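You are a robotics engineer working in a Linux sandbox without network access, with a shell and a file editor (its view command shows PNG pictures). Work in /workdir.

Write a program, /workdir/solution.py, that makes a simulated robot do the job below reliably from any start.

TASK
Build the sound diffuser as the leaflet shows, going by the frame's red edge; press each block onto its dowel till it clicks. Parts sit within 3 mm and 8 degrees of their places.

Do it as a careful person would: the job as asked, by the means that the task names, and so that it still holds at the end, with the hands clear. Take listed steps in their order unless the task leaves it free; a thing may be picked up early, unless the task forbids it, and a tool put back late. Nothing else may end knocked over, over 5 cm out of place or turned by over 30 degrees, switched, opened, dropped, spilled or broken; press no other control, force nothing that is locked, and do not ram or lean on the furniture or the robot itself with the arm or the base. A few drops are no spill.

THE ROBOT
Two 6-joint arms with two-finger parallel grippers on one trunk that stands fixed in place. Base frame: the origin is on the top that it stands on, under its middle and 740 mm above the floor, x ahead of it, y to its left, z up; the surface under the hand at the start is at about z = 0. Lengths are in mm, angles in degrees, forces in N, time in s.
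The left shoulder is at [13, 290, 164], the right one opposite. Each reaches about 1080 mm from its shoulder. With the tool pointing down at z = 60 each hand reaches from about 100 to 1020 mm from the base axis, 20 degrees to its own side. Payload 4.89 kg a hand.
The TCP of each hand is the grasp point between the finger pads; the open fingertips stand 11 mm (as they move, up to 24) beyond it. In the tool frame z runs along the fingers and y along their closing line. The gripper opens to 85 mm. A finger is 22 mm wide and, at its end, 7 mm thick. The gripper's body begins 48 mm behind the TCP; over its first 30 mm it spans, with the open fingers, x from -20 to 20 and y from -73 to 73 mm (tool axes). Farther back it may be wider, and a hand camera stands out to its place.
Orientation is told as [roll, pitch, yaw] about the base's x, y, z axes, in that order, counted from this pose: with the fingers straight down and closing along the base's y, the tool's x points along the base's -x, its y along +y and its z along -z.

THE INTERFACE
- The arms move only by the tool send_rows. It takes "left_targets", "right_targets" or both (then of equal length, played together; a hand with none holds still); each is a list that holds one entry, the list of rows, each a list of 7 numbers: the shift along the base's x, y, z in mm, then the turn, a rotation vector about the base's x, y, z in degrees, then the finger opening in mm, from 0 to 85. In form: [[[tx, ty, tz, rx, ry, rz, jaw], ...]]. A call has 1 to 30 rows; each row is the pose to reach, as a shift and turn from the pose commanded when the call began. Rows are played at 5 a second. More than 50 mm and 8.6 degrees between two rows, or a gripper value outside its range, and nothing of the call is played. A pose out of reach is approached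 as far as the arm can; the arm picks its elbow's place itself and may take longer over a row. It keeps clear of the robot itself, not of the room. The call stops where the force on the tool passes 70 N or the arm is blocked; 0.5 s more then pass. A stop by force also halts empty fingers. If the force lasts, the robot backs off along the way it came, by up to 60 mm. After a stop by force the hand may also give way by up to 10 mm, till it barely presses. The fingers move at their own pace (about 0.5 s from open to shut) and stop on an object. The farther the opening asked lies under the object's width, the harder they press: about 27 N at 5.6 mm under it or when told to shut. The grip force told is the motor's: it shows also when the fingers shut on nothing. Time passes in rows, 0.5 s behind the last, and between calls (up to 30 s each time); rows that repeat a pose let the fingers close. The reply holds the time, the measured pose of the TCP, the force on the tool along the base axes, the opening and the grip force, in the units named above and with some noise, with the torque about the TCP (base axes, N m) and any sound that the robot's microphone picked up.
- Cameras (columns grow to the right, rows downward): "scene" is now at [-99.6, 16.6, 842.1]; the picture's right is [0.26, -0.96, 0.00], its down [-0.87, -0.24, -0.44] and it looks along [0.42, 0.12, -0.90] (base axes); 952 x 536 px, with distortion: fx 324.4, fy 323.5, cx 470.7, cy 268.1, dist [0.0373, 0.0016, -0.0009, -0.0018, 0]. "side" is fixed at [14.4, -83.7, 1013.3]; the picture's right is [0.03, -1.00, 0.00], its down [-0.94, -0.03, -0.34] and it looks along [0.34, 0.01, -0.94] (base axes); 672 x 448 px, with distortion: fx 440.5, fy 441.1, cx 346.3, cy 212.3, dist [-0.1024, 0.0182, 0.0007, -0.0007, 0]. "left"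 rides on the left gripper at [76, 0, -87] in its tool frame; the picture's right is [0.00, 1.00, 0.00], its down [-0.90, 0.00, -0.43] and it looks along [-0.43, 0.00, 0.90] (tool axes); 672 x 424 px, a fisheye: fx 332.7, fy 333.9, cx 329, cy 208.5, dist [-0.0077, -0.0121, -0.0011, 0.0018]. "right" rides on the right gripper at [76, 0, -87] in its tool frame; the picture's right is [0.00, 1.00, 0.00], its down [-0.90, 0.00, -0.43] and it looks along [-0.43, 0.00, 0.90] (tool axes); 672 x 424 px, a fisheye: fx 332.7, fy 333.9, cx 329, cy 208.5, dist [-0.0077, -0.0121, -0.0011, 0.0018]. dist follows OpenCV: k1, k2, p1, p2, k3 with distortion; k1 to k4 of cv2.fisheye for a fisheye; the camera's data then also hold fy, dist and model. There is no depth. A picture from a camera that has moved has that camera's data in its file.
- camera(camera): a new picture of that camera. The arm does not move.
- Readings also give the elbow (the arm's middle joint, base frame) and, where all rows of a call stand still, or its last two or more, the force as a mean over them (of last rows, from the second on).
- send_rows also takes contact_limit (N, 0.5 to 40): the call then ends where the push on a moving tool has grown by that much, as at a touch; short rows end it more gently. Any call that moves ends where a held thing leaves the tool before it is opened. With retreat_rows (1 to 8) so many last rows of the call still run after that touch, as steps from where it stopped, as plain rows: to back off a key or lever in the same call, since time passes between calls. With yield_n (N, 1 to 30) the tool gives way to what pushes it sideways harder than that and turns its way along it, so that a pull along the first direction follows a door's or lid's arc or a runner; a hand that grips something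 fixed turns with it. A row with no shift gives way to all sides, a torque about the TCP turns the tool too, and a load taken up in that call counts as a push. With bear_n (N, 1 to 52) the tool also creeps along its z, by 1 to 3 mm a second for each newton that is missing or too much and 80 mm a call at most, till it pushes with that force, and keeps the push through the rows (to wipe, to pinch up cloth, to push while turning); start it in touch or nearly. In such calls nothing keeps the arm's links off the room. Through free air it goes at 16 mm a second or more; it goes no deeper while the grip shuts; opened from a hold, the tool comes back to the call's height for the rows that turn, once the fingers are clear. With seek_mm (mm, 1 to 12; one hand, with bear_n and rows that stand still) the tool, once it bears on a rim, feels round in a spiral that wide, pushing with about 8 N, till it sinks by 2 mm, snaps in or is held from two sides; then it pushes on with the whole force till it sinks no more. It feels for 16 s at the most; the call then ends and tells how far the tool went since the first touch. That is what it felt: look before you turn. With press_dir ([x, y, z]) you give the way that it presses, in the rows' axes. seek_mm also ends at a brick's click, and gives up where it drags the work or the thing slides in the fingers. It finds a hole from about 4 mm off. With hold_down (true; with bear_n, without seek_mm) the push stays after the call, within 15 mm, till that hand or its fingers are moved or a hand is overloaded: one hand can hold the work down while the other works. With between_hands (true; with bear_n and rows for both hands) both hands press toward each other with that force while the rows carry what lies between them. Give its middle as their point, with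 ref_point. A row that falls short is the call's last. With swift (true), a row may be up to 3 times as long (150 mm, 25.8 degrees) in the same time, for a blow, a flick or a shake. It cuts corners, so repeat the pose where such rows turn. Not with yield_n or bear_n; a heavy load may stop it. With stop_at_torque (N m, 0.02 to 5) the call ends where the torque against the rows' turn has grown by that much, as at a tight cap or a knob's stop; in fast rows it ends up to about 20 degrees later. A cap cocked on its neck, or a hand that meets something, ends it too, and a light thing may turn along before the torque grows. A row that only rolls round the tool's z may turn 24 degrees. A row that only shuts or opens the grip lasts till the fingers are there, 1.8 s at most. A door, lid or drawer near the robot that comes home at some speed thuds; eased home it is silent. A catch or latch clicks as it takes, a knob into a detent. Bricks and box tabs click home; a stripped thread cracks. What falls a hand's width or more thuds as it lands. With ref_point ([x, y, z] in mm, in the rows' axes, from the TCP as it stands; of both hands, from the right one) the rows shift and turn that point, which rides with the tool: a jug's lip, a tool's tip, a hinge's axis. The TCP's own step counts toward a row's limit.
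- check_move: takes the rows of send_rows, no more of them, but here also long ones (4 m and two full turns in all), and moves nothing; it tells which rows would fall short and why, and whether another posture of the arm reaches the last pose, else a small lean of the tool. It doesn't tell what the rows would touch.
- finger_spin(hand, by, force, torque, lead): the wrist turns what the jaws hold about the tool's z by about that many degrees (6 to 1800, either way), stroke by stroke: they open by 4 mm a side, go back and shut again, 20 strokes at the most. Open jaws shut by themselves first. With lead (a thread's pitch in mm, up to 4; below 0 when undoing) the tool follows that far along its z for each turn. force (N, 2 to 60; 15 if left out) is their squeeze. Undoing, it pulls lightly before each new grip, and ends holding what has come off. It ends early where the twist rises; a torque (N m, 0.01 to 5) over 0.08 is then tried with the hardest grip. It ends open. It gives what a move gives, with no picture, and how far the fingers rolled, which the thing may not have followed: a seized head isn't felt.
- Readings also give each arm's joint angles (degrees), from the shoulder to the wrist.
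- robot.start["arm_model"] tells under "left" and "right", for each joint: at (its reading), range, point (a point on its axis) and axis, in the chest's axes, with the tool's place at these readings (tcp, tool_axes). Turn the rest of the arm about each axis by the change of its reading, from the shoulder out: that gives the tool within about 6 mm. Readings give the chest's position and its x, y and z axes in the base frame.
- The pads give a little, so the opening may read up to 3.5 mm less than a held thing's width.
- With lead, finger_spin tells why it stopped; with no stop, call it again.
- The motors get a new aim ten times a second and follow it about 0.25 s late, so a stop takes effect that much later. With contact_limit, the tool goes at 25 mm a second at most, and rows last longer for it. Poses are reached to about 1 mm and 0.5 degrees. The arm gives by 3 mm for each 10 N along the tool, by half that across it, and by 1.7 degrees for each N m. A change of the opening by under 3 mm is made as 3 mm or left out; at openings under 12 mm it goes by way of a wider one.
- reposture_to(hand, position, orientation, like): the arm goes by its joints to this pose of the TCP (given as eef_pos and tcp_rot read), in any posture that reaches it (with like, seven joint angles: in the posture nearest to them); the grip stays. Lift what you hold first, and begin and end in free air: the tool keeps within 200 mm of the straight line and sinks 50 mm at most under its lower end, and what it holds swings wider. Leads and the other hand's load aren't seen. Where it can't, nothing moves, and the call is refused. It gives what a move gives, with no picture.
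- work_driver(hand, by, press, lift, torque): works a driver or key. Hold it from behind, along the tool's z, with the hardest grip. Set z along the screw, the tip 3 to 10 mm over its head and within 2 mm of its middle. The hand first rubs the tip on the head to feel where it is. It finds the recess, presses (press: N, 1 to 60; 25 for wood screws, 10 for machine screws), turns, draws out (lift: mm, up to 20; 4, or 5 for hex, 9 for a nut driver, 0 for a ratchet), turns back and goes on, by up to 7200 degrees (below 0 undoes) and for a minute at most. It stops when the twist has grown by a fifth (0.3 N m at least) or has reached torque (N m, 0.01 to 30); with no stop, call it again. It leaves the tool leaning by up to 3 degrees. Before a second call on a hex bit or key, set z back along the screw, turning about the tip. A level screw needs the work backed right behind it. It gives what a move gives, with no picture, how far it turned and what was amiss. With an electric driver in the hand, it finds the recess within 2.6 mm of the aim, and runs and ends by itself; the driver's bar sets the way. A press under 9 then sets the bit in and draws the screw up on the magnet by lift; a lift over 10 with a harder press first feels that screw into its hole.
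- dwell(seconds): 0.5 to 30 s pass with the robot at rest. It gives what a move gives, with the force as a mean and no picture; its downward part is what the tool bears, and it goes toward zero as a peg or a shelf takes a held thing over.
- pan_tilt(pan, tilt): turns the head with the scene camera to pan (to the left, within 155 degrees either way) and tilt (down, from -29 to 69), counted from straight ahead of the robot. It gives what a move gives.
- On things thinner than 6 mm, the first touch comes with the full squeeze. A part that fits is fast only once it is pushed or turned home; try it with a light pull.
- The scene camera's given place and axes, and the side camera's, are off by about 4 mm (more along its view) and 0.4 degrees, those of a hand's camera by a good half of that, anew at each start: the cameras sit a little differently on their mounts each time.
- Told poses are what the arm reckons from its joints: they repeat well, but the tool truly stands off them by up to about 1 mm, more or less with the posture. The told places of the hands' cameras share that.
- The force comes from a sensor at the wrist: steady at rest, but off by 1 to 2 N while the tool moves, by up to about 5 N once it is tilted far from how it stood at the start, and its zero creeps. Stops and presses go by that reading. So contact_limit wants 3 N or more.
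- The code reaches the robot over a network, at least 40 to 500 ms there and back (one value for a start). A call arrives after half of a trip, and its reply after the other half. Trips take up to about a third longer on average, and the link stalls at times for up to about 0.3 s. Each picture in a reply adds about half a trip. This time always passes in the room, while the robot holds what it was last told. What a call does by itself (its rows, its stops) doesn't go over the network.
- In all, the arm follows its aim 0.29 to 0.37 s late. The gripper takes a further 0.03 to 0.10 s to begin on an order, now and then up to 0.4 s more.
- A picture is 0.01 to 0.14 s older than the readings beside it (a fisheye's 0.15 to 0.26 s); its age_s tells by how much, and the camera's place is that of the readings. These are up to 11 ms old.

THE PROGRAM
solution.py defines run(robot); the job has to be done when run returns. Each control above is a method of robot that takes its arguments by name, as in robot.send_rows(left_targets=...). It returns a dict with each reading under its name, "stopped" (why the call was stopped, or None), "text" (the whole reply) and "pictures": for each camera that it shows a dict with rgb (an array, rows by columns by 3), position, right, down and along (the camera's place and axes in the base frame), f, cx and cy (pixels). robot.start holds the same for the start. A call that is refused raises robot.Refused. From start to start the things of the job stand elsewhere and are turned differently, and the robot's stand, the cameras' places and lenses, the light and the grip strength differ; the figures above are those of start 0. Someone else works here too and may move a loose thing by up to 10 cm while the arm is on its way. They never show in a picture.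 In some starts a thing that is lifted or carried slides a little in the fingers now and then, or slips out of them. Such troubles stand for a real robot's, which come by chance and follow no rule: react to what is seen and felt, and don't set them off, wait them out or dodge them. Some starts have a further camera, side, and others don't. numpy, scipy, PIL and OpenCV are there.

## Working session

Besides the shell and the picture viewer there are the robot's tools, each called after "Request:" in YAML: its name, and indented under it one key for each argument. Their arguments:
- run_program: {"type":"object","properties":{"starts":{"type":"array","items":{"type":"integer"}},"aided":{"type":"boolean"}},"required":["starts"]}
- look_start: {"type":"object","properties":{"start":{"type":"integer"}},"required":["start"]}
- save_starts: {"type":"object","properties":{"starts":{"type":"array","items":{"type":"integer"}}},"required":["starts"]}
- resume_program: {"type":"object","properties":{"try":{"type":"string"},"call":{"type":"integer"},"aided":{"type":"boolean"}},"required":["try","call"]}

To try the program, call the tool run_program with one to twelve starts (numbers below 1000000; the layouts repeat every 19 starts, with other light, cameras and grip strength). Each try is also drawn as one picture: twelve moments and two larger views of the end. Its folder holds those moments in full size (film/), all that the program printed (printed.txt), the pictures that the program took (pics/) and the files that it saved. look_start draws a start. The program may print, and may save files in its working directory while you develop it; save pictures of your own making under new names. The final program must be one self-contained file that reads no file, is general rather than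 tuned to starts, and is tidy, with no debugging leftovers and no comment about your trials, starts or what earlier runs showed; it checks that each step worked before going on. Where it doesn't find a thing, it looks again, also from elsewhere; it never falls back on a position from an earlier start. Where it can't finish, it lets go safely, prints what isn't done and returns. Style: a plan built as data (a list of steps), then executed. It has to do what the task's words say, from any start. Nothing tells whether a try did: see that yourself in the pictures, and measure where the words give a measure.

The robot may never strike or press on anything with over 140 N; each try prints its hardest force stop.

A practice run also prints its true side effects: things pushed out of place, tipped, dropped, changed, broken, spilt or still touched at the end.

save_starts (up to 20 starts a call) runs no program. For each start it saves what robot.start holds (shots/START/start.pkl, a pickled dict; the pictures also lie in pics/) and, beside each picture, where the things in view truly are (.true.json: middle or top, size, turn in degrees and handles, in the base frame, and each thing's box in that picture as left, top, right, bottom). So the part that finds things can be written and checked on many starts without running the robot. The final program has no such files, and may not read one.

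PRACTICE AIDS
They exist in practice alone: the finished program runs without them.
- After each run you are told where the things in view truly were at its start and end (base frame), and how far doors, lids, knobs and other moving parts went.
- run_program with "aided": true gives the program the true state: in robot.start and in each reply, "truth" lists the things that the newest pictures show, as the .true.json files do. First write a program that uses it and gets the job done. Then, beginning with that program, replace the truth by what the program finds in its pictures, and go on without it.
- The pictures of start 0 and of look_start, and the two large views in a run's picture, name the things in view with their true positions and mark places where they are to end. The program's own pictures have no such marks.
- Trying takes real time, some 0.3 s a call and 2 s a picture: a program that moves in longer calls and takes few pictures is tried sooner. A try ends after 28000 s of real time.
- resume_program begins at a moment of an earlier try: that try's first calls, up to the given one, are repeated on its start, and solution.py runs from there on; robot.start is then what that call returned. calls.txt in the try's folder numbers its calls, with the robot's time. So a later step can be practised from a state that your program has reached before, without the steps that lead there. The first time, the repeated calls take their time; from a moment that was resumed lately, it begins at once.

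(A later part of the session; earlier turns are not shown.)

```bash
cd /workdir && cat src/p3_see.py
```

```text
# ---------------------------------------------------------------- pictures

UNKNOWN, MAT, BOARD, PAPER, RED, CREAM, ORANGE, TEAL, BROWN = range(9)
MOUNT_SLACK = np.array([2.5, 2.5, 4.0, 0.25, 0.25, 0.25])
PLAIN_END, BORED_END = 1.3, 2.2


@dataclass(eq=False)
class Camera:
    """What is learnt about a camera: how it truly sits on its mount, and how it shows the mat."""
    mount: np.ndarray = field(default_factory=lambda: np.eye(4))
    mat: np.ndarray = None


def colour_labels(rgb, camera):
    """Sorts the pixels by redness, blueness and brightness, each counted from the green mat's."""
    logs = np.log(cv2.GaussianBlur(rgb, (0, 0), 0.8) + 8)
    tone = np.stack([logs[..., 0] - logs[..., 1], logs[..., 2] - logs[..., 1], logs.mean(-1)], -1)
    few = tone[::3, ::3].reshape(-1, 3)
    if camera.mat is None:
        camera.mat = np.median(few[(few[:, 0] < -0.1) & (few[:, 1] < 0.03) & (few[:, 2] > 4.1)], 0)
    green = few[(np.abs(few[:, :2] - camera.mat[:2]) < 0.05).all(1) & (few[:, 2] > 4.1)]
    mat = np.median(green, 0) if len(green) > 0.04 * len(few) else camera.mat
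    red, blue, light = np.moveaxis(tone - mat, -1, 0)
    rules = [(light < -1.9, UNKNOWN),
             ((red - 0.7 * blue < -0.115) & (red < -0.02), TEAL),
             ((red + 0.5 * np.abs(blue) < 0.125) & (light < -1.1), UNKNOWN),
             (red + 0.5 * np.abs(blue) < 0.125, MAT),
             ((red > 0.63) & (blue > -0.1), RED),
             ((red < 0.35) & (blue > 0.05) & (light < -0.15), BOARD),
             ((red < 0.35) & (blue > 0.05), PAPER),
             ((red + 0.4 * blue < 0.315) & (light < -1.25), UNKNOWN),
             ((red + 0.4 * blue < 0.315) & (red < 0.47), CREAM),
             ((red - blue > 0.92) | (light > 0.02), ORANGE)]
    return np.select(*zip(*rules), default=BROWN).astype(np.uint8)


def told_pose(picture):
    pose = shift(*picture["position"])
    pose[:3, :3] = np.transpose([picture["right"], picture["down"], picture["along"]])
    return pose


class View:
    """A picture with its camera's geometry and a colour label for each pixel."""

    def __init__(self, picture, camera):
        self.camera = camera
        self.rgb = np.asarray(picture["rgb"], np.float32)
        self.labels = colour_labels(self.rgb, camera)
        self.told = told_pose(picture)
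        self.focal = np.array([picture["f"], picture.get("fy", picture["f"])])
        self.centre = np.array([picture["cx"], picture["cy"]])
        self.dist = np.append(picture.get("dist", []), np.zeros(5))[:5]
        self.fisheye = picture.get("model") == "fisheye"

    @property
    def pose(self):
        return self.told @ self.camera.mount

    @property
    def eye(self):
        return self.pose[:3, 3]

    def project(self, points):
        pose, k = self.pose, self.dist
        x, y, z = np.moveaxis((points - pose[:3, 3]) @ pose[:3, :3], -1, 0)
        if self.fisheye:
            radius = np.hypot(x, y) + 1e-9
            angle = np.arctan2(radius, z)
            gain = angle * np.polyval([k[3], k[2], k[1], k[0], 1], angle ** 2) / radius
            u, v, sharp = x * gain, y * gain, angle < 1.02
        else:
            x, y, sharp = x / np.maximum(z, 1), y / np.maximum(z, 1), z > 1
            square = x * x + y * y
            gain = np.polyval([k[4], k[1], k[0], 1], square)
            u = x * gain + 2 * k[2] * x * y + k[3] * (square + 2 * x * x)
            v = y * gain + 2 * k[3] * x * y + k[2] * (square + 2 * y * y)
        return np.where(sharp[..., None], np.stack([u, v], -1) * self.focal + self.centre, -9.0)

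    def labels_at(self, pixels):
        height, width = self.labels.shape
        u, v = np.moveaxis(np.rint(np.clip(pixels, -1, 9999)).astype(int), -1, 0)
        inside = (u >= 0) & (u < width) & (v >= 0) & (v < height)
        return np.where(inside, self.labels[v * inside, u * inside], UNKNOWN)

    def colours_at(self, pixels):
        if not pixels.size:
            return np.zeros(pixels.shape[:-1] + (3,))
        grid = pixels.reshape(len(pixels), -1, 2).astype(np.float32)
        colours = cv2.remap(self.rgb, grid, None, cv2.INTER_CUBIC, borderMode=cv2.BORDER_REPLICATE)
        return colours.reshape(pixels.shape[:-1] + (3,))

    def blank(self, boxes, balls, radii):
        """Marks as unknown the pixels that show these parts of the robot."""
        height, width = self.labels.shape
        v, u = np.mgrid[1.5:height:4, 1.5:width:4]
        pixels = np.stack([u, v], -1).reshape(-1, 1, 2)
        matrix = np.array([[self.focal[0], 0, self.centre[0]], [0, self.focal[1], self.centre[1]], [0, 0, 1]])
        undistort = cv2.fisheye.undistortPoints if self.fisheye else cv2.undistortPoints
        flat = undistort(pixels, matrix, self.dist[:4] if self.fisheye else self.dist)[:, 0]
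        rays = unit(np.column_stack([flat, np.ones(len(flat))])) @ self.pose[:3, :3].T
        away = balls - self.eye
        grazing = np.sqrt(np.maximum((away ** 2).sum(1) - radii ** 2, 0))
        covered = (rays @ away.T > grazing).any(1) | hidden(self.eye, self.eye + 300 * rays, boxes)
        mask = cv2.resize(covered.reshape(v.shape).astype(np.uint8), (width, height),
                          interpolation=cv2.INTER_NEAREST)
        self.labels[mask > 0] = UNKNOWN


# ---------------------------------------------------------------- models of the things

WIDTH = 45.0
HEIGHTS = {"cream": 40.0, "orange": 68.0, "teal": 96.0, "brown": 124.0}
SHADES = {"cream": (CREAM, PAPER), "orange": (ORANGE, CREAM), "teal": (TEAL,), "brown": (BROWN, ORANGE)}
FRAME_HALF, TRAY_HALF, PITCH, DOWEL_RADIUS = 90.0, 70.0, 46.0, 5.0
FLOOR_TOP, RIM_TOP, DOWEL_TOP, BOARD_TOP = 15.0, 23.0, 35.0, 8.0
SHEET_HALF, SHEET_LENGTH, SHEET_LEAN = 210.0, 297.0, 27.0


def box_edges(box, pace):
    """Points along a box's edges, with the edge's direction and the normals of its two faces."""
    pose, half = box
    rows = []
    for axis, sides in itertools.product(range(3), itertools.product((-1, 1), repeat=2)):
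        faces = np.delete(np.eye(3), axis, 0) * np.array(sides)[:, None]
        for along in np.linspace(3 - half[axis], half[axis] - 3, int(2 * half[axis] / pace)):
            point = (faces * half).sum(0) + np.eye(3)[axis] * along
            rows.append([apply(pose, point), pose[:3, axis], *(faces @ pose[:3, :3].T)])
    return np.array(rows)


class Thing:
    """A rigid thing. Its parts are boxes, the first one its body; riders are things fixed to it.

    slack is how far its pose may be off, as a shift and a turn; pose is None while it is not found.
    """

    def __init__(self, name, shades, parts, slack, pace, inner_edges=()):
        self.name, self.shades, self.parts = name, shades, parts
        outer_edges = box_edges(parts[0], pace)
        self.edges = np.array([*outer_edges, *inner_edges])
        self.outer = np.arange(len(self.edges)) < len(outer_edges)
        self.slack = np.array(slack, float)
        self.pose = None
        self.riders = []

    def move(self, pose):
        self.pose = pose
        for rider in self.riders:
            rider.pose = None if pose is None else pose @ rider.seat

    def boxes(self):
        return [(self.pose @ pose, half) for pose, half in self.parts]


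class Block(Thing):
    """Its origin is its middle. Once bore_known is set, its z runs from the bored end to the top."""

    def __init__(self, colour):
        self.colour, self.height = colour, HEIGHTS[colour]
        self.half = np.array([WIDTH, WIDTH, self.height]) / 2
        super().__init__(f"{colour} block", SHADES[colour], [(np.eye(4), self.half)], [8] * 6, 5.0)
        self.bore_known = False
        self.seat = None
        self.handled = 0
        self.clicked = False

    @property
    def upright(self):
        return self.pose[2, 2] > 0.85


def new_frame():
    """Its origin is under its middle, on the table; its x points away from the red edge."""
    outer = (-FRAME_HALF, FRAME_HALF)
    dowels = [span(*np.add.outer(np.multiply(step.place, PITCH), (-DOWEL_RADIUS, DOWEL_RADIUS)), (0, DOWEL_TOP))
              for step in PLAN]
    rim = [[TRAY_HALF * out + along * np.cross(Z, out) + RIM_TOP * Z, np.cross(Z, out), Z, -out]
           for out in (X, Y, -X, -Y) for along in np.arange(-63, 64, 7)]
    return Thing("frame", (CREAM, PAPER, RED), [span(outer, outer, (0, RIM_TOP))] + dowels,
                 [15, 15, 0.03, 0.01, 0.01, 8], 7.0, rim)


def new_leaflet():
    """Its origin is the middle of its lower edge; its x points away from the reader."""
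    across, (ridge_x, _, ridge_z) = (-SHEET_HALF, SHEET_HALF), apply(turn(Y, SHEET_LEAN), SHEET_LENGTH * Z)
    pose, half = span((0, 1), across, (0, SHEET_LENGTH))
    parts = [(turn(Y, SHEET_LEAN) @ pose, half), span((ridge_x, ridge_x + 62), across, (0, ridge_z))]
    return Thing("leaflet", (PAPER, CREAM), parts, [20, 20, 0.3, 0.05, 0.05, 5], 14.0)


def bodies(things, but=None):
    return [thing.boxes()[0] for thing in things if thing is not but and thing.pose is not None]


# ---------------------------------------------------------------- fitting models to pictures

def visible_edges(view, thing, screens):
    """Edge points in sight, with their directions along and across, mm per pixel and outline flags."""
    points = apply(thing.pose, thing.edges[:, 0])
    along, first, second = np.moveaxis(thing.edges[:, 1:] @ thing.pose[:3, :3].T, 1, 0)
    sight = view.eye - points
    facing = np.stack([(unit(sight) * first).sum(1), (unit(sight) * second).sum(1)])
    across = np.cross(unit(sight), along)
    keep = (facing.max(0) > 0.03) & (np.linalg.norm(across, axis=1) > 0.25)
    keep &= (facing.min(0) < 0) | (facing.min(0) > 0.15)
    keep &= view.labels_at(view.project(points)) != UNKNOWN
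    keep[keep] = ~hidden(view.eye, (points + 3 * unit(sight))[keep], screens)
    across = unit(across) * np.sign((across * (first + second)).sum(1))[:, None]
    scale = np.linalg.norm(sight, axis=1) / view.focal[0]
    outline = thing.outer & (facing.min(0) < 0)
    return points[keep], along[keep], across[keep], scale[keep, None], outline[keep]


def colour_offsets(view, thing, screens, reach):
    """Edge points, pixels per mm across them, and how many pixels off the thing's colour ends (or NaN)."""
    points, _, across, scale, outline = visible_edges(view, thing, screens)
    ticks = np.arange(-reach - 3.0, reach + 4.0)
    labels = view.labels_at(view.project(points[:, None] + (across * scale)[:, None] * ticks[:, None]))
    own, other = np.isin(labels, thing.shades), ~np.isin(labels, thing.shades + (UNKNOWN,))
    match = sum((own if k < 3 else other)[:, k:k - 5 or None] for k in range(6))
    marks = ticks[2:-3] + 0.5
    best = (match - 1.5 * np.abs(marks) / reach).argmax(1)
    good = outline & (match[np.arange(len(best)), best] >= 5)
    return points, across / scale, np.where(good, marks[best], np.nan)


def contrast_offsets(view, thing, screens, reach):
    """As colour_offsets, but for the steepest change in the picture, to a fraction of a pixel."""
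    points, along, across, scale, _ = visible_edges(view, thing, screens)
    ticks = np.arange(-reach - 1.0, reach + 1.1, 0.5)
    grid = (ticks[:, None, None] * (across * scale)[:, None, None]
            + np.array([-1.5, 0, 1.5])[:, None] * (along * scale)[:, None, None])
    colours = view.colours_at(view.project(points[:, None, None] + grid)).mean(2)
    slope = np.linalg.norm(colours[:, 2:] - colours[:, :-2], axis=-1)
    marks, left, middle, right = ticks[2:-2], slope[:, :-2], slope[:, 1:-1], slope[:, 2:]
    merit = middle * ((middle >= left) & (middle > right)) * np.exp(-0.5 * (marks / reach) ** 2)
    peaks = marks + 0.25 * (right - left) / np.maximum(2 * middle - left - right, 1e-3)
    best = np.arange(len(points)), merit.argmax(1)
    return points, across / scale, np.where(merit[best] > 6, peaks[best], np.nan)


def motion_terms(points, gains, origin):
    """Pixels of edge movement for each mm and each degree that the points move about the origin."""
    return np.hstack([gains, np.radians(np.cross(points - origin, gains))])


def fit(things, views, reaches, others=(), cameras=(), slack=None):
    """Moves the things, and the cameras on their mounts, till the edges match the pictures.

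    There is one round for each of reaches, which tells within how many pixels an edge is sought.
    """
    anchors = [thing.pose for thing in things] + [np.eye(4)] * len(cameras)
    weights = np.concatenate([thing.slack if slack is None else slack for thing in things]
                             + [MOUNT_SLACK] * len(cameras)) ** -2.0
    parts = [(index, part) for index, thing in enumerate(things) for part in [thing] + thing.riders]
    everything = dict.fromkeys([part for _, part in parts] + list(others))
    for reach in reaches:
        measure = colour_offsets if reach > 3 else contrast_offsets
        terms, offsets = [], []
        for (index, part), view in itertools.product(parts, views):
            points, gains, offset = measure(view, part, bodies(everything, part), reach)
            term = np.zeros((len(points), len(anchors), 6))
            term[:, index] = motion_terms(points, gains, things[index].pose[:3, 3])
            if view.camera in cameras:
                term[:, len(things) + cameras.index(view.camera)] = -motion_terms(
                    apply(inverse(view.pose), points), gains @ view.pose[:3, :3], 0)
            terms.append(term.reshape(-1, len(weights))[np.isfinite(offset)])
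            offsets.append(offset[np.isfinite(offset)])
        terms, offsets = np.vstack(terms), np.concatenate(offsets)
        poses = [thing.pose for thing in things] + [camera.mount for camera in cameras]
        back = np.concatenate([step_between(pose, anchor) for pose, anchor in zip(poses, anchors)])
        step = np.zeros(len(weights))
        for spread in (0.8, 0.5, 0.3):
            trust = 0.3 / (1 + ((offsets - terms @ step) / (spread * reach)) ** 2)
            step = np.linalg.solve(terms.T @ (terms * trust[:, None]) + np.diag(weights),
                                   terms.T @ (offsets * trust) + weights * back)
        poses = [nudged(pose, part) for pose, part in zip(poses, step.reshape(-1, 6))]
        for thing, pose in zip(things, poses):
            thing.move(pose)
        for camera, pose in zip(cameras, poses[len(things):]):
            camera.mount = pose


def sharpness(thing, views, others=(), within=1.2):
    """The share of the edge points in sight that have an edge of the picture within so many pixels."""
    offsets = np.concatenate([contrast_offsets(view, part, bodies(others, part), 3)[2]
                              for view in views for part in [thing] + thing.riders])
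    return (np.abs(offsets) < within).sum() / (len(offsets) + 5)


def support(thing, views, others=()):
    """The share of the outline in sight that has the thing's colour inside it and not outside."""
    screens = bodies(others, thing)
    alike = bodies([other for other in others if set(other.shades) & set(thing.shades)], thing)
    agree = judged = 0
    for view in views:
        points, _, across, scale, outline = visible_edges(view, thing, screens)
        points, across = points[outline], (across * (1.5 + 1.5 * scale))[outline]
        inner, outer = (view.labels_at(view.project(points + side * across)) for side in (-1, 1))
        clear = (inner != UNKNOWN) & ~hidden(view.eye, points - across, screens)
        clear &= ~hidden(view.eye, view.eye + 3 * (points + across - view.eye), alike)
        agree += (clear & np.isin(inner, thing.shades) & ~np.isin(outer, thing.shades)).sum()
        judged += clear.sum()
    return agree / (judged + 5)


def credence(thing, views, others):
    """How well the pictures bear out the thing's pose, by colour and by edges, from 0 to 1."""
    return (support(thing, views, others) + sharpness(thing, views, others, 2.0)) / 2


def has_moved(thing, view, others):
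    """Whether the picture shows the table where the thing should hide it, and lacks its edges."""
    pose, half = thing.boxes()[0]
    grid = np.array(list(itertools.product(np.linspace(-1, 1, 5), repeat=3))) * np.maximum(half - 5, 0)
    labels = view.labels_at(view.project(apply(pose, grid)))
    table = np.isin(labels, (MAT, BOARD) if isinstance(thing, Block) else (MAT,))
    return table.sum() > 0.2 * (labels != UNKNOWN).sum() + 10 and sharpness(thing, [view], others, 2.0) < 0.55


def best_fit(thing, guesses, views, reaches, others=(), slack=None):
    """Fits from each guess and keeps the sharpest result, the first when in doubt. Gives its sharpness."""
    trials = []
    for guess in guesses:
        thing.move(guess)
        fit([thing], views, reaches, others, slack=slack)
        trials.append((sharpness(thing, views, others), thing.pose))
    best = np.argmax([merit - 0.03 * (index > 0) for index, (merit, _) in enumerate(trials)])
    thing.move(trials[best][1])
    return trials[best][0]


def choose_axis(block, views, others):
    """A block that is nearly a cube may have its axis any of three ways: takes the one that fits best."""
    if abs(block.height - WIDTH) < 10 and not block.bore_known:
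        guesses = sorted((block.pose @ turn(axis, 90) for axis in (Z, X, Y)), key=lambda pose: -abs(pose[2, 2]))
        best_fit(block, guesses, views, (5, 3, 2, 2), others)
    if block.pose[2, 2] < 0 and not block.bore_known:
        block.pose = block.pose @ turn(X, 180)


def measure_in_hand(block, view, tool):
    """Fits the held block, which can slide and swing between the pads. Gives the fit's sharpness."""
    local = copy.copy(view)
    local.told, local.rgb = inverse(tool) @ view.told, cv2.GaussianBlur(view.rgb, (0, 0), 1.5)
    block.pose = inverse(tool) @ block.pose
    points, _, across, scale, _ = visible_edges(local, block, [])
    sides = [apply(inverse(block.pose), points + side * across * scale) for side in (-2.5, 2.5)]

    def contrast(poses):
        inner, outer = (local.colours_at(local.project(apply_each(poses, side))) for side in sides)
        return np.sqrt(np.minimum(np.linalg.norm(inner - outer, axis=-1), 40)).sum(1)

    guesses = [block.pose, search(block.pose, [7, 0.3, 7, 0, 6, 0], contrast)]
    local.rgb = view.rgb
    merit = best_fit(block, guesses, [local], (3, 3, 2, 2), slack=[5, 1.5, 5, 0.5, 5, 0.5])
    block.pose = tool @ block.pose
    return merit


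def hole_contrast(block, end, view, others):
    """How much more uneven the middle of an end is than the face round it; None if it is not well in sight."""
    ticks = np.arange(-13.0, 13.1)
    u, v = (axis.ravel() for axis in np.meshgrid(ticks, ticks))
    points = apply(block.pose, np.column_stack([u, v, np.full(len(u), end * block.height / 2)]))
    sight, pixels = view.eye - points.mean(0), view.project(points)
    in_sight = (view.labels_at(pixels) != UNKNOWN) | (np.hypot(u, v) < 8)
    if (unit(sight) @ block.pose[:3, 2] * end < 0.5 or np.linalg.norm(sight) > 280 or in_sight.mean() < 0.9
            or hidden(view.eye, points, bodies(others, block)).any()):
        return None
    light = cv2.GaussianBlur(np.log(view.colours_at(pixels[None])[0].mean(1) + 12).reshape(len(ticks), -1), (0, 0), 1.0)
    slope = np.hypot(*np.gradient(light)).ravel()
    radius = np.hypot(u, v)
    return np.percentile(slope[radius < 7], 75) / (np.percentile(slope[radius > 9], 75) + 0.004)


def read_bore(block, view, others):
    """Notes which end is bored, if the picture tells. Tells whether the block's z had to be turned round."""
    for end in (1, -1):
        contrast = hole_contrast(block, end, view, others)
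        if contrast is not None and not PLAIN_END < contrast < BORED_END:
            block.bore_known = True
            if (contrast >= BORED_END) == (end == 1):
                block.pose = block.pose @ turn(X, 180)
                return True
    return False
```

```bash
cd /workdir && cat src/p5_find.py; sed -n 150,260p runs/008_start0/log.txt | cut -c1-200; cat runs/008_start0/printed.txt | head -30; ls runs/008_start0/pics
```

```text
# ---------------------------------------------------------------- finding the things

CELL = 7.0
GROUND = np.stack(np.meshgrid(np.arange(-100, 800, CELL), np.arange(-650, 700, CELL), 0.0, indexing="ij"), -1)[:, :, 0]
LEVELS = np.arange(CELL, 190, CELL)
TABLE = span((-900, 900), (-900, 900), (-100, 0))
CREDIBLE = 0.68


def votes_at(points, views):
    """For each label, the number of pictures that show it at each point: (labels, points)."""
    votes = np.zeros((BROWN + 1, len(points)), np.float32)
    for view in views:
        votes[view.labels_at(view.project(points)), np.arange(len(points))] += 1
    votes[UNKNOWN] = 0
    return votes


def ground_votes(views, height=0.0):
    return votes_at((GROUND + height * Z).reshape(-1, 3), views).reshape(-1, *GROUND.shape[:2])


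def share(votes, shades):
    return votes[list(shades)].sum(0) / (votes.sum(0) + 1)


def likeness(votes, shades):
    """Near 1 where all pictures show these shades; below 0 where they see past to the table."""
    return share(votes, shades) - 2 * share(votes, (MAT, BOARD))


def best_place(layers, yaws):
    """Slides and turns a pattern over the table; each layer is (map, x range, y range). Gives merit and pose."""
    reach = int(max(np.hypot(np.abs(xs).max(), np.abs(ys).max()) for _, xs, ys in layers) / CELL) + 1
    ticks = np.arange(-reach, reach + 1) * CELL
    offsets = np.stack(np.meshgrid(ticks, ticks, 0.0, indexing="ij"), -1)[:, :, 0]
    best = (-np.inf, None)
    for yaw in yaws:
        local, merit = apply(turn(Z, -yaw), offsets), 0
        for chart, *ranges in layers:
            kernel = np.prod([np.clip(0.5 + np.minimum(local[..., k] - low, high - local[..., k]) / CELL, 0, 1)
                              for k, (low, high) in enumerate(ranges)], 0)
            merit = merit + cv2.filter2D(chart, -1, kernel / kernel.sum(), borderType=cv2.BORDER_CONSTANT)
        cell = np.unravel_index(merit.argmax(), merit.shape)
        if merit[cell] > best[0]:
            best = (merit[cell], shift(*GROUND[cell]) @ turn(Z, yaw))
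    return best


def cells_of(points):
    """Row, column and level of each point in the grid of voxels, as fractions."""
    return np.moveaxis((points - GROUND[0, 0] - LEVELS[0] * Z) / CELL, -1, 0)


class Hull:
    """The space over the table that no picture sees through, and what each picture shows at it."""

    def __init__(self, views, area, leaflet):
        cells = np.argwhere(np.repeat(area[..., None], len(LEVELS), 2))
        points = GROUND[cells[:, 0], cells[:, 1]] + np.outer(LEVELS[cells[:, 2]], Z)
        through = np.zeros(len(points))
        for view in views:
            left = through < 3
            through[left] += np.isin(view.labels_at(view.project(points[left])), (MAT, BOARD))
        self.views, self.cells, self.points = views, cells[through < 3], points[through < 3]
        self.labels = np.array([view.labels_at(view.project(self.points)) for view in views])
        self.looks = (self.labels != UNKNOWN).sum(0) + 1
        for view, labels in zip(views, self.labels):
            solid = np.nonzero(labels > BOARD)[0]
            behind = self.behind(view, self.points[solid])
            on_table = ndimage.map_coordinates(area, cells_of(behind)[:2], order=0)
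            labels[solid[~on_table | hidden(view.eye, behind, bodies([leaflet]))]] = UNKNOWN

    @staticmethod
    def behind(view, points):
        """Where the lines of sight to the points meet the table's plane."""
        return view.eye + (points - view.eye) * view.eye[2] / np.maximum(view.eye[2] - points[:, 2:], 1)

    def likeness(self, block, known, discount):
        """How like the block's colour each voxel is. What known things account for counts less by discount."""
        votes = (self.labels == block.shades[0]).astype(np.float32)
        screens = bodies([thing for thing in known if block.shades[0] in thing.shades])
        for view, vote in zip(self.views, votes):
            vote[vote > 0] -= discount * hidden(view.eye, self.behind(view, self.points[vote > 0]), screens)
        alike = (votes.sum(0) - 2 * np.isin(self.labels, (MAT, BOARD)).sum(0)) / self.looks
        likely = np.nonzero(alike > 0)[0]
        taken = stacked([box for thing in known for box in thing.boxes()])
        alike[likely[point_gaps(self.points[likely], taken).min(1) < 2]] = -1
        values = np.full(GROUND.shape[:2] + LEVELS.shape, -1.0, np.float32)
        values[tuple(self.cells.T)] = np.maximum(alike, -1)
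        return values


def resting_guesses(block, values):
    """The likeliest standing pose and lying pose of the block on the table or on a board."""
    guesses = []
    for length, height, tip in ((WIDTH, block.height, 0), (block.height, WIDTH, 90)):
        chart = values[..., LEVELS < height + 2].mean(-1)
        layers = [(chart, (-length / 2, length / 2), (-WIDTH / 2, WIDTH / 2))]
        merit, pose = best_place(layers, np.arange(0, 90 + tip, 7.5))
        if merit > 0.05:
            guesses.append(raised(pose, height / 2 + 6) @ turn(Y, tip))
    return guesses


def free_guesses(block, values, centre):
    """Poses near the centre, at any height and slant, in which the block fills space of its colour."""
    ticks = [np.linspace(3 - half, half - 3, int(half / 6)) for half in block.half]
    inside = np.array(list(itertools.product(*ticks)))

    def filling(poses):
        cells = cells_of(apply_each(poses, inside))
        return ndimage.map_coordinates(values, cells, order=1, mode="grid-constant", cval=-1).mean(1)

    starts = [shift(*centre) @ turn(Z, yaw) @ turn(Y, tip)
              for tip, yaw in ((0, 0), *itertools.product((65,), range(0, 360, 60)))]
    return [search(start, [10, 10, 10, 18, 18, 18], filling) for start in starts]


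class Scene:
    """What the pictures have shown: the things, the table's area and where its mat is bare."""

    def __init__(self):
        self.frame, self.leaflet = new_frame(), new_leaflet()
        self.blocks = [Block(step.colour) for step in PLAN]
        self.area = np.zeros(GROUND.shape[:2], bool)
        self.bare = np.zeros(GROUND.shape[:2], bool)
        self.certain = False

    def things(self):
        return [thing for thing in (self.frame, self.leaflet, *self.blocks) if thing.pose is not None]

    def loose(self):
        return [block for block in self.blocks if block.seat is None]

    def missing(self):
        return [thing for thing in (self.frame, self.leaflet, *self.loose()) if thing.pose is None]

    def boxes(self, but=None):
        return [box for thing in self.things() if thing is not but for box in thing.boxes()]

    def update(self, views, cameras):
        """Keeps the things that the pictures confirm and seeks the others; calibrates the cameras given."""
        self.map_table(views)
        for thing in (self.frame, self.leaflet, *self.loose()):
            if thing.pose is not None:
                fit([thing], views, (6, 3, 2), self.things())
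                self.keep_if_credible(thing, views)
        if self.frame.pose is None:
            self.seek_frame(views, cameras)
        if self.leaflet.pose is None:
            self.seek_leaflet(views)
        if self.frame.pose is not None and self.missing():
            hull = Hull(views, self.area, self.leaflet)
            for freely in (False, True):
                for block in sorted(self.loose(), key=lambda block: -block.height):
                    if block.pose is None:
                        self.seek_block(block, hull, views, freely)
        self.certain = not self.missing()
        if self.certain:
            fit([self.frame] + self.loose(), views, (4, 3, 3, 2, 2), self.things(), cameras)
            for block in self.loose():
                choose_axis(block, views, self.things())

    def keep_if_credible(self, thing, views):
        if credence(thing, views, self.things()) < (0.45 if thing is self.leaflet else CREDIBLE):
            thing.move(None)

    def map_table(self, views):
        votes = ground_votes(views)
        self.bare = np.where(votes.sum(0) > 1, share(votes, (MAT,)) > 0.45, self.bare)
        _, parts, stats, _ = cv2.connectedComponentsWithStats(ndimage.binary_opening(self.bare).astype(np.uint8))
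        large = (np.isin(parts, 1 + np.nonzero(stats[1:, cv2.CC_STAT_AREA] > 400)[0]) | self.area).astype(np.uint8)
        if large.any():
            self.area = cv2.fillConvexPoly(large, cv2.convexHull(cv2.findNonZero(large)), 1) > 0

    def seek_frame(self, views, cameras):
        votes, across = ground_votes(views, RIM_TOP - 4), (-FRAME_HALF, FRAME_HALF)
        layers = [(likeness(votes, (RED,)) * self.area, (-FRAME_HALF, -TRAY_HALF), across),
                  (likeness(votes, (CREAM, ORANGE, TEAL, BROWN)), (-TRAY_HALF, FRAME_HALF), across),
                  (likeness(votes, (CREAM,)), (TRAY_HALF, FRAME_HALF), across)]
        self.frame.move(best_place(layers, np.arange(0, 360, 4))[1])
        fit([self.frame], views, (14, 8, 5), self.things())
        fit([self.frame], views, (6, 4, 3, 2), self.things(), cameras)
        self.keep_if_credible(self.frame, views)
        if self.frame.pose is None:
            for camera in cameras:
                camera.mount = np.eye(4)

    def seek_leaflet(self, views):
        votes, across = ground_votes(views), (-SHEET_HALF, SHEET_HALF)
        layers = [(share(votes, (PAPER, CREAM)) * self.area, (0, 120), across),
                  (-share(votes, (MAT,)), (0, 20), across),
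                  (share(votes, (MAT, BOARD)) * self.area / 2, (-20, 0), across)]
        self.leaflet.move(best_place(layers, np.arange(-60, 61, 2))[1])
        fit([self.leaflet], views, (20, 12, 8, 5, 3, 2), self.things())
        self.keep_if_credible(self.leaflet, views)

    def seek_block(self, block, hull, views, freely):
        """Tries the likeliest spots of the block's colour: as it would rest on the table, or freely."""
        others, trials = self.things(), []
        values = hull.likeness(block, others, 0.3 if freely else 1.0)
        taken = stacked(self.boxes() + [TABLE])
        for _ in range(2 if freely else 4):
            smooth = ndimage.uniform_filter(values, 5, mode="nearest")
            row, column, level = np.unravel_index(smooth.argmax(), smooth.shape)
            centre = GROUND[row, column] + LEVELS[level] * Z
            reach = np.linalg.norm(GROUND - GROUND[row, column], axis=-1)[..., None] - block.height
            near = np.where(reach < 15, values, np.float32(-1))
            for guess in free_guesses(block, near, centre) if freely else resting_guesses(block, near):
                block.move(guess)
                fit([block], views, (10, 6, 4, 3, 2, 2), others)
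                if box_gaps(block.pose[None], block.half, taken).min() > -10:
                    trials.append((credence(block, views, others), block.pose))
            merit, pose = max(trials, key=lambda trial: trial[0], default=(0, None))
            if merit > 0.78:
                break
            values = np.where(reach < 0, np.float32(-1), values)
        block.bore_known = False
        block.move(pose if merit > CREDIBLE else None)

    def spots(self, block):
        """Places on the bare mat that are well away from the table's edges and from the other things."""
        roomy = (ndimage.distance_transform_edt(self.bare) * CELL > 40) & (
            ndimage.distance_transform_edt(self.area) * CELL > 110)
        points = GROUND[::5, ::5][roomy[::5, ::5]]
        gaps = point_gaps(points + 10 * Z, stacked(self.boxes(but=block))).min(1)
        return points[(gaps > 85) & (points[:, 0] > 150)]

103 t206    rows r 5  [284.9, 92.5, 81.1] [0.0, -0.3, 171.5] F [0.6, -0.2, -0.4] M [0.04, 0.09, -0.02] gap 44.9  
103 t206 look right
104 t206      inhand sharp 0.84
104 t206      inhand [-1.27 -0.66 23.04] [-0. -0. -1.] [ 1. -0. -0.] lens [-0.77 -2.28  0.01  0.05 -0.03  0.03]
104 t206      refit frame [ 0.16 -0.28 -0.    0.    0.01 -0.  ] sharp 0.95
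104 t206 lower right  (0, -0.9)
105 t208    rows r 1 {'contact_limit': 6.0} [286.2, 91.1, 81.6] [-0.1, -0.2, 171.5] F [0.2, -0.4, -0.2] M [0.05, 0.02, 0.01] gap 44.9  
106 t209    rows r 2  [286.3, 91.3, 81.2] [0.2, -0.7, 171.0] F [0.4, -0.5, -0.5] M [0.08, 0.06, -0.01] gap 44.9  
107 t211    rows r 7 {'contact_limit': 5.0} [285.9, 91.8, 74.2] [0.2, -0.7, 171.0] F [0.6, -0.1, 0.5] M [0.06, 0.11, 0.0] gap 44.9 stopped in row 7 (right hand): the force on the tool changed by as mu
108 t213    rows r 5  [285.7, 90.8, 81.3] [0.2, -0.7, 171.0] F [1.3, -0.5, -0.9] M [0.08, 0.17, -0.01] gap 44.9  
108 t213 look right
109 t213      inhand sharp 0.84
109 t213      inhand [-1.2  -1.11 22.77] [-0. -0. -1.] [ 1. -0. -0.] lens [-0.59 -2.77 -0.13  0.02 -0.1   0.03]
109 t213      refit frame [ 0.05  0.23  0.08  0.    0.01 -0.02] sharp 0.95
109 t213 lower right  (1.5, 1.5)
110 t215    rows r 1 {'contact_limit': 6.0} [287.6, 92.7, 81.0] [-0.1, -0.2, 171.5] F [0.1, -1.0, -0.6] M [0.14, 0.0, -0.01] gap 44.9  
111 t216    rows r 2  [287.6, 92.7, 80.9] [-0.1, -0.2, 171.5] F [-0.1, -0.8, -0.3] M [0.12, -0.02, -0.01] gap 44.9  
112 t218    rows r 2  [287.5, 92.7, 80.8] [-0.1, -0.2, 171.0] F [0.8, -0.4, -0.8] M [0.07, 0.11, -0.01] gap 44.9  
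113 t219    rows r 2  [287.1, 93.5, 81.0] [-0.1, -0.2, 171.0] F [0.4, -0.3, -0.6] M [0.04, 0.06, -0.01] gap 44.9  
114 t220    rows r 2  [288.3, 93.3, 80.9] [-0.4, -0.3, 171.4] F [0.2, -0.8, 0.0] M [0.12, 0.02, -0.01] gap 44.9  
115 t222    rows r 7 {'contact_limit': 5.0} [287.4, 93.2, 75.8] [-0.4, -0.4, 171.4] F [-1.0, -0.2, 0.4] M [0.09, 0.04, -0.01] gap 44.9 stopped in row 7 (right hand): the force on the tool changed by a
116 t224    rows r 5  [287.7, 92.4, 82.9] [-0.4, -0.3, 171.4] F [0.1, -0.7, -0.6] M [0.12, 0.02, -0.01] gap 44.9  
116 t224 look right
117 t224      inhand sharp 0.84
117 t224      inhand [-0.87 -0.88 22.98] [-0.01 -0.   -1.  ] [ 1.   -0.   -0.01] lens [-0.3  -2.58  0.11 -0.03 -0.09  0.05]
117 t224      refit frame [ 0.16 -0.13  0.11  0.01  0.   -0.02] sharp 0.93
117 t224 lower right  (-1.5, 1.5)
118 t226    rows r 1 {'contact_limit': 6.0} [284.9, 93.5, 81.4] [-0.4, -0.3, 171.4] F [0.8, -0.7, -0.4] M [0.11, 0.12, 0.0] gap 44.9  
119 t227    rows r 2  [284.8, 93.6, 81.2] [0.1, -0.1, 171.4] F [0.3, -0.5, -0.1] M [0.09, 0.05, 0.0] gap 44.9  
120 t229    rows r 2  [284.8, 93.6, 81.0] [0.1, -0.1, 170.9] F [0.6, -0.6, -0.5] M [0.11, 0.08, 0.0] gap 44.9  
121 t230    rows r 2  [283.9, 93.4, 82.1] [-0.1, -0.5, 171.2] F [0.9, -0.8, 0.3] M [0.13, 0.14, -0.01] gap 44.9  
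122 t231    rows r 2  [285.0, 93.6, 81.6] [-0.1, -0.5, 171.2] F [-0.1, -0.4, 0.2] M [0.06, -0.01, -0.01] gap 44.9  
123 t234    rows r 7 {'contact_limit': 5.0} [285.0, 93.6, 74.5] [-0.1, -0.5, 171.2] F [-0.2, -1.0, 0.7] M [0.08, 0.0, 0.01] gap 44.9 stopped in row 7 (right hand): the force on the tool changed by as 
124 t236    rows r 5  [285.0, 93.3, 81.6] [-0.1, -0.5, 171.2] F [-0.3, -1.0, -0.3] M [0.15, -0.05, -0.01] gap 44.9  
124 t236 look right
125 t236      inhand sharp 0.86
125 t236      inhand [-1.2  -0.84 22.88] [-0. -0. -1.] [ 1. -0. -0.] lens [-0.45 -2.72 -0.16 -0.05 -0.11 -0.01]
125 t236      refit frame [-0.02 -0.01  0.05  0.    0.01 -0.08] sharp 0.95
125 t236 lower right  (-1.5, -1.5)
126 t237    rows r 1 {'contact_limit': 6.0} [284.7, 91.1, 81.4] [-0.1, -0.5, 171.2] F [0.5, 0.2, -1.1] M [-0.01, 0.08, 0.01] gap 44.9  
127 t239    rows r 2  [283.9, 90.6, 81.3] [-0.3, -0.1, 171.2] F [0.8, -0.2, -0.8] M [0.05, 0.12, -0.01] gap 44.9  
128 t240    rows r 2  [284.0, 90.5, 81.2] [-0.3, -0.1, 171.2] F [0.9, -0.4, -0.6] M [0.07, 0.12, -0.01] gap 44.9  
129 t241    rows r 2  [285.1, 90.6, 81.0] [-0.1, -0.5, 171.2] F [0.3, -0.3, -0.4] M [0.07, 0.05, 0.0] gap 44.9  
130 t243    rows r 2  [285.0, 90.6, 81.0] [-0.1, -0.5, 171.2] F [0.4, -0.2, -0.5] M [0.04, 0.07, -0.01] gap 44.9  
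131 t245    rows r 7 {'contact_limit': 5.0} [284.1, 91.1, 74.6] [-0.2, -0.5, 171.2] F [0.2, 0.3, 0.1] M [0.14, 0.04, 0.01] gap 44.9 stopped in row 7 (right hand): the force on the tool changed by as m
132 t247    rows r 5  [284.5, 90.3, 81.5] [-0.1, -0.5, 171.2] F [0.2, -0.1, -0.6] M [0.02, 0.03, -0.01] gap 44.9  
132 t247 look right
133 t247      inhand sharp 0.82
133 t247      inhand [-1.11 -0.8  22.7 ] [-0. -0. -1.] [ 1. -0. -0.] lens [-0.42 -2.53 -0.16 -0.01 -0.14 -0.01]
133 t247      refit frame [ 0.   -0.01  0.05  0.01  0.02  0.03] sharp 0.96
133 t247 lower right  (1.5, -1.5)
134 t249    rows r 1 {'contact_limit': 6.0} [287.6, 89.2, 81.0] [0.1, -0.1, 170.8] F [-0.6, -0.2, -0.6] M [0.03, -0.08, 0.0] gap 44.9  
135 t250    rows r 2  [287.2, 90.9, 81.0] [0.1, -0.1, 170.9] F [0.3, -0.3, 0.2] M [0.06, 0.04, 0.0] gap 44.9  
136 t252    rows r 2  [287.4, 90.2, 80.9] [-0.3, -0.2, 171.2] F [-0.1, -1.5, -0.8] M [0.22, -0.03, -0.01] gap 44.9  
137 t254    rows r 7 {'contact_limit': 5.0} [286.8, 90.4, 75.5] [-0.2, -0.3, 171.2] F [-0.5, 0.2, 0.1] M [0.03, 0.06, -0.01] gap 44.9 stopped in row 7 (right hand): the force on the tool changed by as
138 t256    rows r 5  [287.1, 90.4, 83.1] [-0.2, -0.2, 171.2] F [0.6, -0.6, -0.9] M [0.08, 0.09, -0.01] gap 44.9  
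138 t256 !! mount the cream block does not go onto its dowel
138 t256 !! advance the cream block does not go onto its dowel
138 t256 recover
139 t259    rows r 11  [287.1, 89.8, 310.4] [-0.2, -0.3, 171.2] F [0.8, -0.9, -0.7] M [0.13, 0.12, 0.0] gap 44.9  
139 t259 set_down right
140 t265    rows r 23  [564.9, -266.5, 73.4] [-0.1, 0.0, 100.1] F [0.7, 0.4, -0.4] M [-0.04, 0.1, 0.0] gap 44.9  
140 t265 look right
141 t265      inhand sharp 0.82
141 t265      inhand [-1.88  0.41 22.79] [ 0.01 -0.   -1.  ] [ 1.   -0.    0.01] lens [-1.54 -1.51 -0.2  -0.07 -0.06  0.  ]
142 t267    rows r 4  [565.7, -266.9, 53.2] [-0.1, 0.5, 100.1] F [0.1, -0.7, 0.8] M [0.11, 0.01, -0.01] gap 44.9  
143 t269    rows r 10 {'contact_limit': 4.0} [566.7, -266.8, 42.1] [-0.1, 0.4, 100.1] F [0.2, -0.5, 0.9] M [0.09, 0.05, 0.0] gap 44.9 stopped in row 9 (right hand): the force on the tool changed by as
144 t271    rows r 2  [566.7, -266.8, 42.1] [-0.1, 0.5, 100.1] F [0.1, -0.9, 0.7] M [0.13, 0.02, 0.0] gap 69.9  
145 t273    rows r 6  [566.1, -266.9, 112.5] [-0.1, 0.5, 100.1] F [-0.3, 0.0, -0.1] M [0.01, -0.04, 0.0] gap 69.9  
146 t275    rows l 4  [-0.2, 193.2, 616.2] [0.2, -0.1, -70.0] F [-0.7, -0.2, -0.5] M [0.03, -0.13, 0.01] gap 85.1  
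146 t275 survey
147 t281    rows r 26  [361.7, -191.3, 319.3] [0.0, 0.1, -44.7] F [0.5, -0.1, -0.6] M [0.0, 0.07, 0.0] gap 84.9  
148 t284    rows r 9  [299.8, -185.1, 300.0] [0.0, 0.0, -90.2] F [0.2, -0.5, 0.1] M [0.08, 0.04, -0.01] gap 84.9  
150 t288    rows r 16  [279.5, -185.3, 330.1] [0.1, 0.0, 0.0] F [0.5, -0.5, 0.3] M [0.08, 0.07, 0.0] gap 84.9  
152 t293    rows r 16  [299.6, -184.8, 300.3] [-0.1, 0.0, 89.7] F [0.4, -0.3, 0.7] M [0.05, 0.07, -0.01] gap 84.9  
154 t296    rows r 10  [299.3, 50.0, 249.9] [-0.1, 0.0, 89.7] F [0.1, -0.3, 0.2] M [0.05, 0.02, 0.01] gap 84.9  
156 t301    rows r 18  [299.4, 49.7, 300.1] [-0.1, 0.1, 0.0] F [-0.2, -0.2, 0.2] M [0.02, -0.02, 0.0] gap 84.9  
158 t306    rows r 18  [299.5, 49.7, 250.1] [-0.2, 0.1, -90.0] F [0.6, -0.6, 1.2] M [0.09, 0.08, 0.0] gap 84.9  
159 t306 !! survey the right hand has no clear way back
159 t306 !! recover the right hand has no clear way back
159 t306 recover
160 t309    rows r 5  [299.7, 49.7, 310.2] [-0.2, 0.1, -90.0] F [-0.2, -0.7, -0.3] M [0.11, -0.03, 0.0] gap 84.9  
161 t311    rows l 4  [-0.2, 193.2, 616.2] [0.2, -0.1, -70.0] F [-0.5, -0.5, -0.6] M [0.07, -0.1, 0.0] gap 85.1  
161 t311 survey
162 t313    rows r 9  [299.5, -185.1, 299.9] [-0.2, 0.1, -90.0] F [0.5, -0.8, 0.5] M [0.12, 0.07, -0.01] gap 84.9  
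164 t318    rows r 16  [280.1, -185.4, 330.0] [0.1, -0.1, 0.0] F [1.0, -1.1, 0.0] M [0.17, 0.15, -0.01] gap 84.9  
166 t322    rows r 16  [299.4, -185.3, 300.1] [0.1, 0.0, 89.8] F [0.0, -0.6, 0.8] M [0.09, 0.01, 0.0] gap 84.9  
168 t326    rows r 10  [299.8, 50.3, 250.3] [0.1, 0.0, 89.8] F [0.4, -0.9, 0.7] M [0.13, 0.06, 0.01] gap 84.9  
170 t331    rows r 18  [299.6, 49.9, 300.3] [-0.2, 0.0, 0.0] F [0.1, -0.7, 0.7] M [0.12, 0.01, 0.01] gap 84.9  
172 t336    rows r 18  [299.8, 49.9, 249.7] [0.1, 0.0, -90.1] F [1.1, -0.4, 0.4] M [0.06, 0.16, 0.01] gap 84.9  
173 t336 !! survey the right hand has no clear way back
173 t336 !! recover the right hand has no clear way back
173 t336 recover
174 t338    rows r 5  [299.6, 50.1, 310.4] [0.1, 0.0, -90.1] F [0.8, -0.8, -0.2] M [0.11, 0.11, -0.01] gap 84.9  
175 t340    rows l 4  [-0.2, 193.2, 616.2] [0.2, -0.1, -70.0] F [-0.7, -0.4, -0.5] M [0.07, -0.13, 0.0] gap 85.1  
175 t340 survey
176 t343    rows r 9  [299.6, -185.3, 300.4] [0.1, 0.0, -90.1] F [0.7, -1.4, 0.3] M [0.22, 0.11, 0.01] gap 84.9  
178 t348    rows r 16  [279.9, -185.2, 329.8] [0.1, -0.1, -0.3] F [0.4, -0.1, -0.1] M [0.03, 0.06, -0.01] gap 84.9  
180 t352    rows r 16  [299.3, -185.4, 299.7] [0.0, -0.1, 89.5] F [0.3, -0.5, 0.1] M [0.09, 0.03, 0.0] gap 84.9  
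182 t355    rows r 10  [299.3, 50.2, 250.3] [0.0, 0.0, 90.0] F [0.0, -1.0, -0.2] M [0.15, -0.02, 0.0] gap 84.9  
184 t360    rows r 18  [299.7, 50.2, 300.2] [0.0, 0.0, 0.0] F [0.3, -0.5, 0.6] M [0.07, 0.04, 0.0] gap 84.9  
186 t365    rows r 18  [299.5, 50.0, 250.2] [-0.1, 0.1, -90.0] F [0.3, -0.6, 0.1] M [0.1, 0.04, 0.01] gap 84.9  
187 t365 !! survey the right hand has no clear way back
187 t365 !! recover the right hand has no clear way back
187 t365 recover
188 t368    rows r 5  [299.3, 50.0, 309.7] [-0.1, 0.1, -90.0] F [0.2, -0.2, -0.3] M [0.04, 0.03, -0.02] gap 84.9  
189 t370    rows l 4  [-0.2, 193.2, 616.2] [0.2, -0.1, -70.0] F [-0.8, -0.5, -0.5] M [0.09, -0.15, 0.0] gap 85.1  
189 t370 survey
190 t372    rows r 9  [299.7, -185.0, 300.0] [-0.1, 0.1, -90.0] F [-0.1, -0.2, 0.9] M [0.04, -0.01, 0.0] gap 84.9  
192 t377    rows r 16  [279.9, -185.4, 330.1] [0.0, 0.4, -0.1] F [0.4, -0.7, -0.4] M [0.11, 0.07, -0.01] gap 84.9  
194 t382    rows r 16  [299.9, -184.9, 300.0] [0.1, 0.1, 89.7] F [-0.1, -0.8, 0.7] M [0.13, -0.01, 0.0] gap 84.9  
cream at (-1, 1): the cream block does not go onto its dowel
cream at (-1, 1): the right hand has no clear way back
cream at (-1, 1): the right hand has no clear way back
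cream at (-1, 1): the right hand has no clear way back
cream at (-1, 1): the right hand has no clear way back
cream at (-1, 1): the right hand has no clear way back
cream at (-1, 1): the right hand has no clear way back
cream at (-1, 1): the right hand has no clear way back
cream at (-1, 1): the right hand has no clear way back
cream at (-1, 1): the right hand has no clear way back
cream at (-1, 1): the right hand has no clear way back
cream at (-1, 1): the right hand has no clear way back
cream at (-1, 1): the right hand has no clear way back
cream at (-1, 1): the right hand has no clear way back
cream at (-1, 1): the right hand has no clear way back
Traceback (most recent call last):
  File "solution.py", line 1552, in run
    _run(_Proxy(robot)); _log('end cpu %.0f'%_time.process_time())
    ~~~~^^^^^^^^^^^^^^^
  File "solution.py", line 1495, in run
    builder.park(hand)
    ~~~~~~~~~~~~^^^^^^
  File "solution.py", line 1226, in park
    raise Mishap(f"the {hand.name} hand has no clear way back")
<run_path>.Mishap: the right hand has no clear way back
000_left.json
000_left.png
000_right.json
000_right.png
000_scene.json
000_scene.png
000_side.json
000_side.png
006_left.json
006_left.png
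009_left.json
009_left.png
011_left.json
011_left.png
014_left.json
014_left.png
016_left.json
016_left.png
019_left.json
019_left.png
026_right.json
026_right.png
029_right.json
029_right.png
031_right.json
031_right.png
034_right.json
034_right.png
036_right.json
036_right.png
039_right.json
039_right.png
043_right.json
043_right.png
045_right.json
045_right.png
051_right.json
051_right.png
054_right.json
054_right.png
075_right.json
075_right.png
078_right.json
078_right.png
084_right.json
084_right.png
088_right.json
088_right.png
097_right.json
097_right.png
108_right.json
108_right.png
116_right.json
116_right.png
125_right.json
125_right.png
129_right.json
129_right.png
135_right.json
135_right.png
144_right.json
144_right.png
152_right.json
152_right.png
161_right.json
161_right.png
171_right.json
171_right.png
180_right.json
180_right.png
182_right.json
182_right.png
184_right.json
184_right.png
187_right.json
187_right.png
189_right.json
189_right.png
191_right.json
191_right.png
196_right.json
196_right.png
198_right.json
198_right.png
200_right.json
200_right.png
202_right.json
202_right.png
205_right.json
205_right.png
207_right.json
207_right.png
211_right.json
211_right.png
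213_right.json
213_right.png
216_right.json
216_right.png
218_right.json
218_right.png
220_right.json
220_right.png
222_right.json
222_right.png
227_right.json
227_right.png
229_right.json
229_right.png
231_right.json
231_right.png
233_right.json
233_right.png
235_right.json
235_right.png
238_right.json
238_right.png
242_right.json
242_right.png
244_right.json
244_right.png
246_right.json
246_right.png
248_right.json
248_right.png
251_right.json
251_right.png
253_right.json
253_right.png
257_right.json
257_right.png
259_right.json
259_right.png
261_right.json
261_right.png
264_right.json
264_right.png
266_right.json
266_right.png
268_right.json
268_right.png
272_right.json
272_right.png
274_right.json
274_right.png
277_right.json
277_right.png
279_right.json
279_right.png
281_right.json
281_right.png
283_right.json
283_right.png
287_right.json
287_right.png
290_right.json
290_right.png
292_right.json
292_right.png
294_right.json
294_right.png
296_right.json
296_right.png
298_right.json
298_right.png
302_right.json
302_right.png
305_right.json
305_right.png
307_right.json
307_right.png
309_right.json
309_right.png
311_right.json
311_right.png
313_right.json
313_right.png
317_right.json
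317_right.png
320_right.json
320_right.png
322_right.json
322_right.png
324_right.json
324_right.png
326_right.json
326_right.png
328_right.json
328_right.png
332_right.json
332_right.png
335_right.json
335_right.png
337_right.json
337_right.png
339_right.json
339_right.png
341_right.json
341_right.png
343_right.json
343_right.png
347_right.json
347_right.png
349_right.json
349_right.png
352_right.json
352_right.png
354_right.json
354_right.png
356_right.json
356_right.png
358_right.json
358_right.png
362_right.json
362_right.png
364_right.json
364_right.png
366_right.json
366_right.png
369_right.json
369_right.png
371_right.json
371_right.png
373_right.json
373_right.png
377_right.json
377_right.png
379_right.json
379_right.png
381_right.json
381_right.png
383_right.json
383_right.png
386_right.json
386_right.png
388_right.json
388_right.png
```

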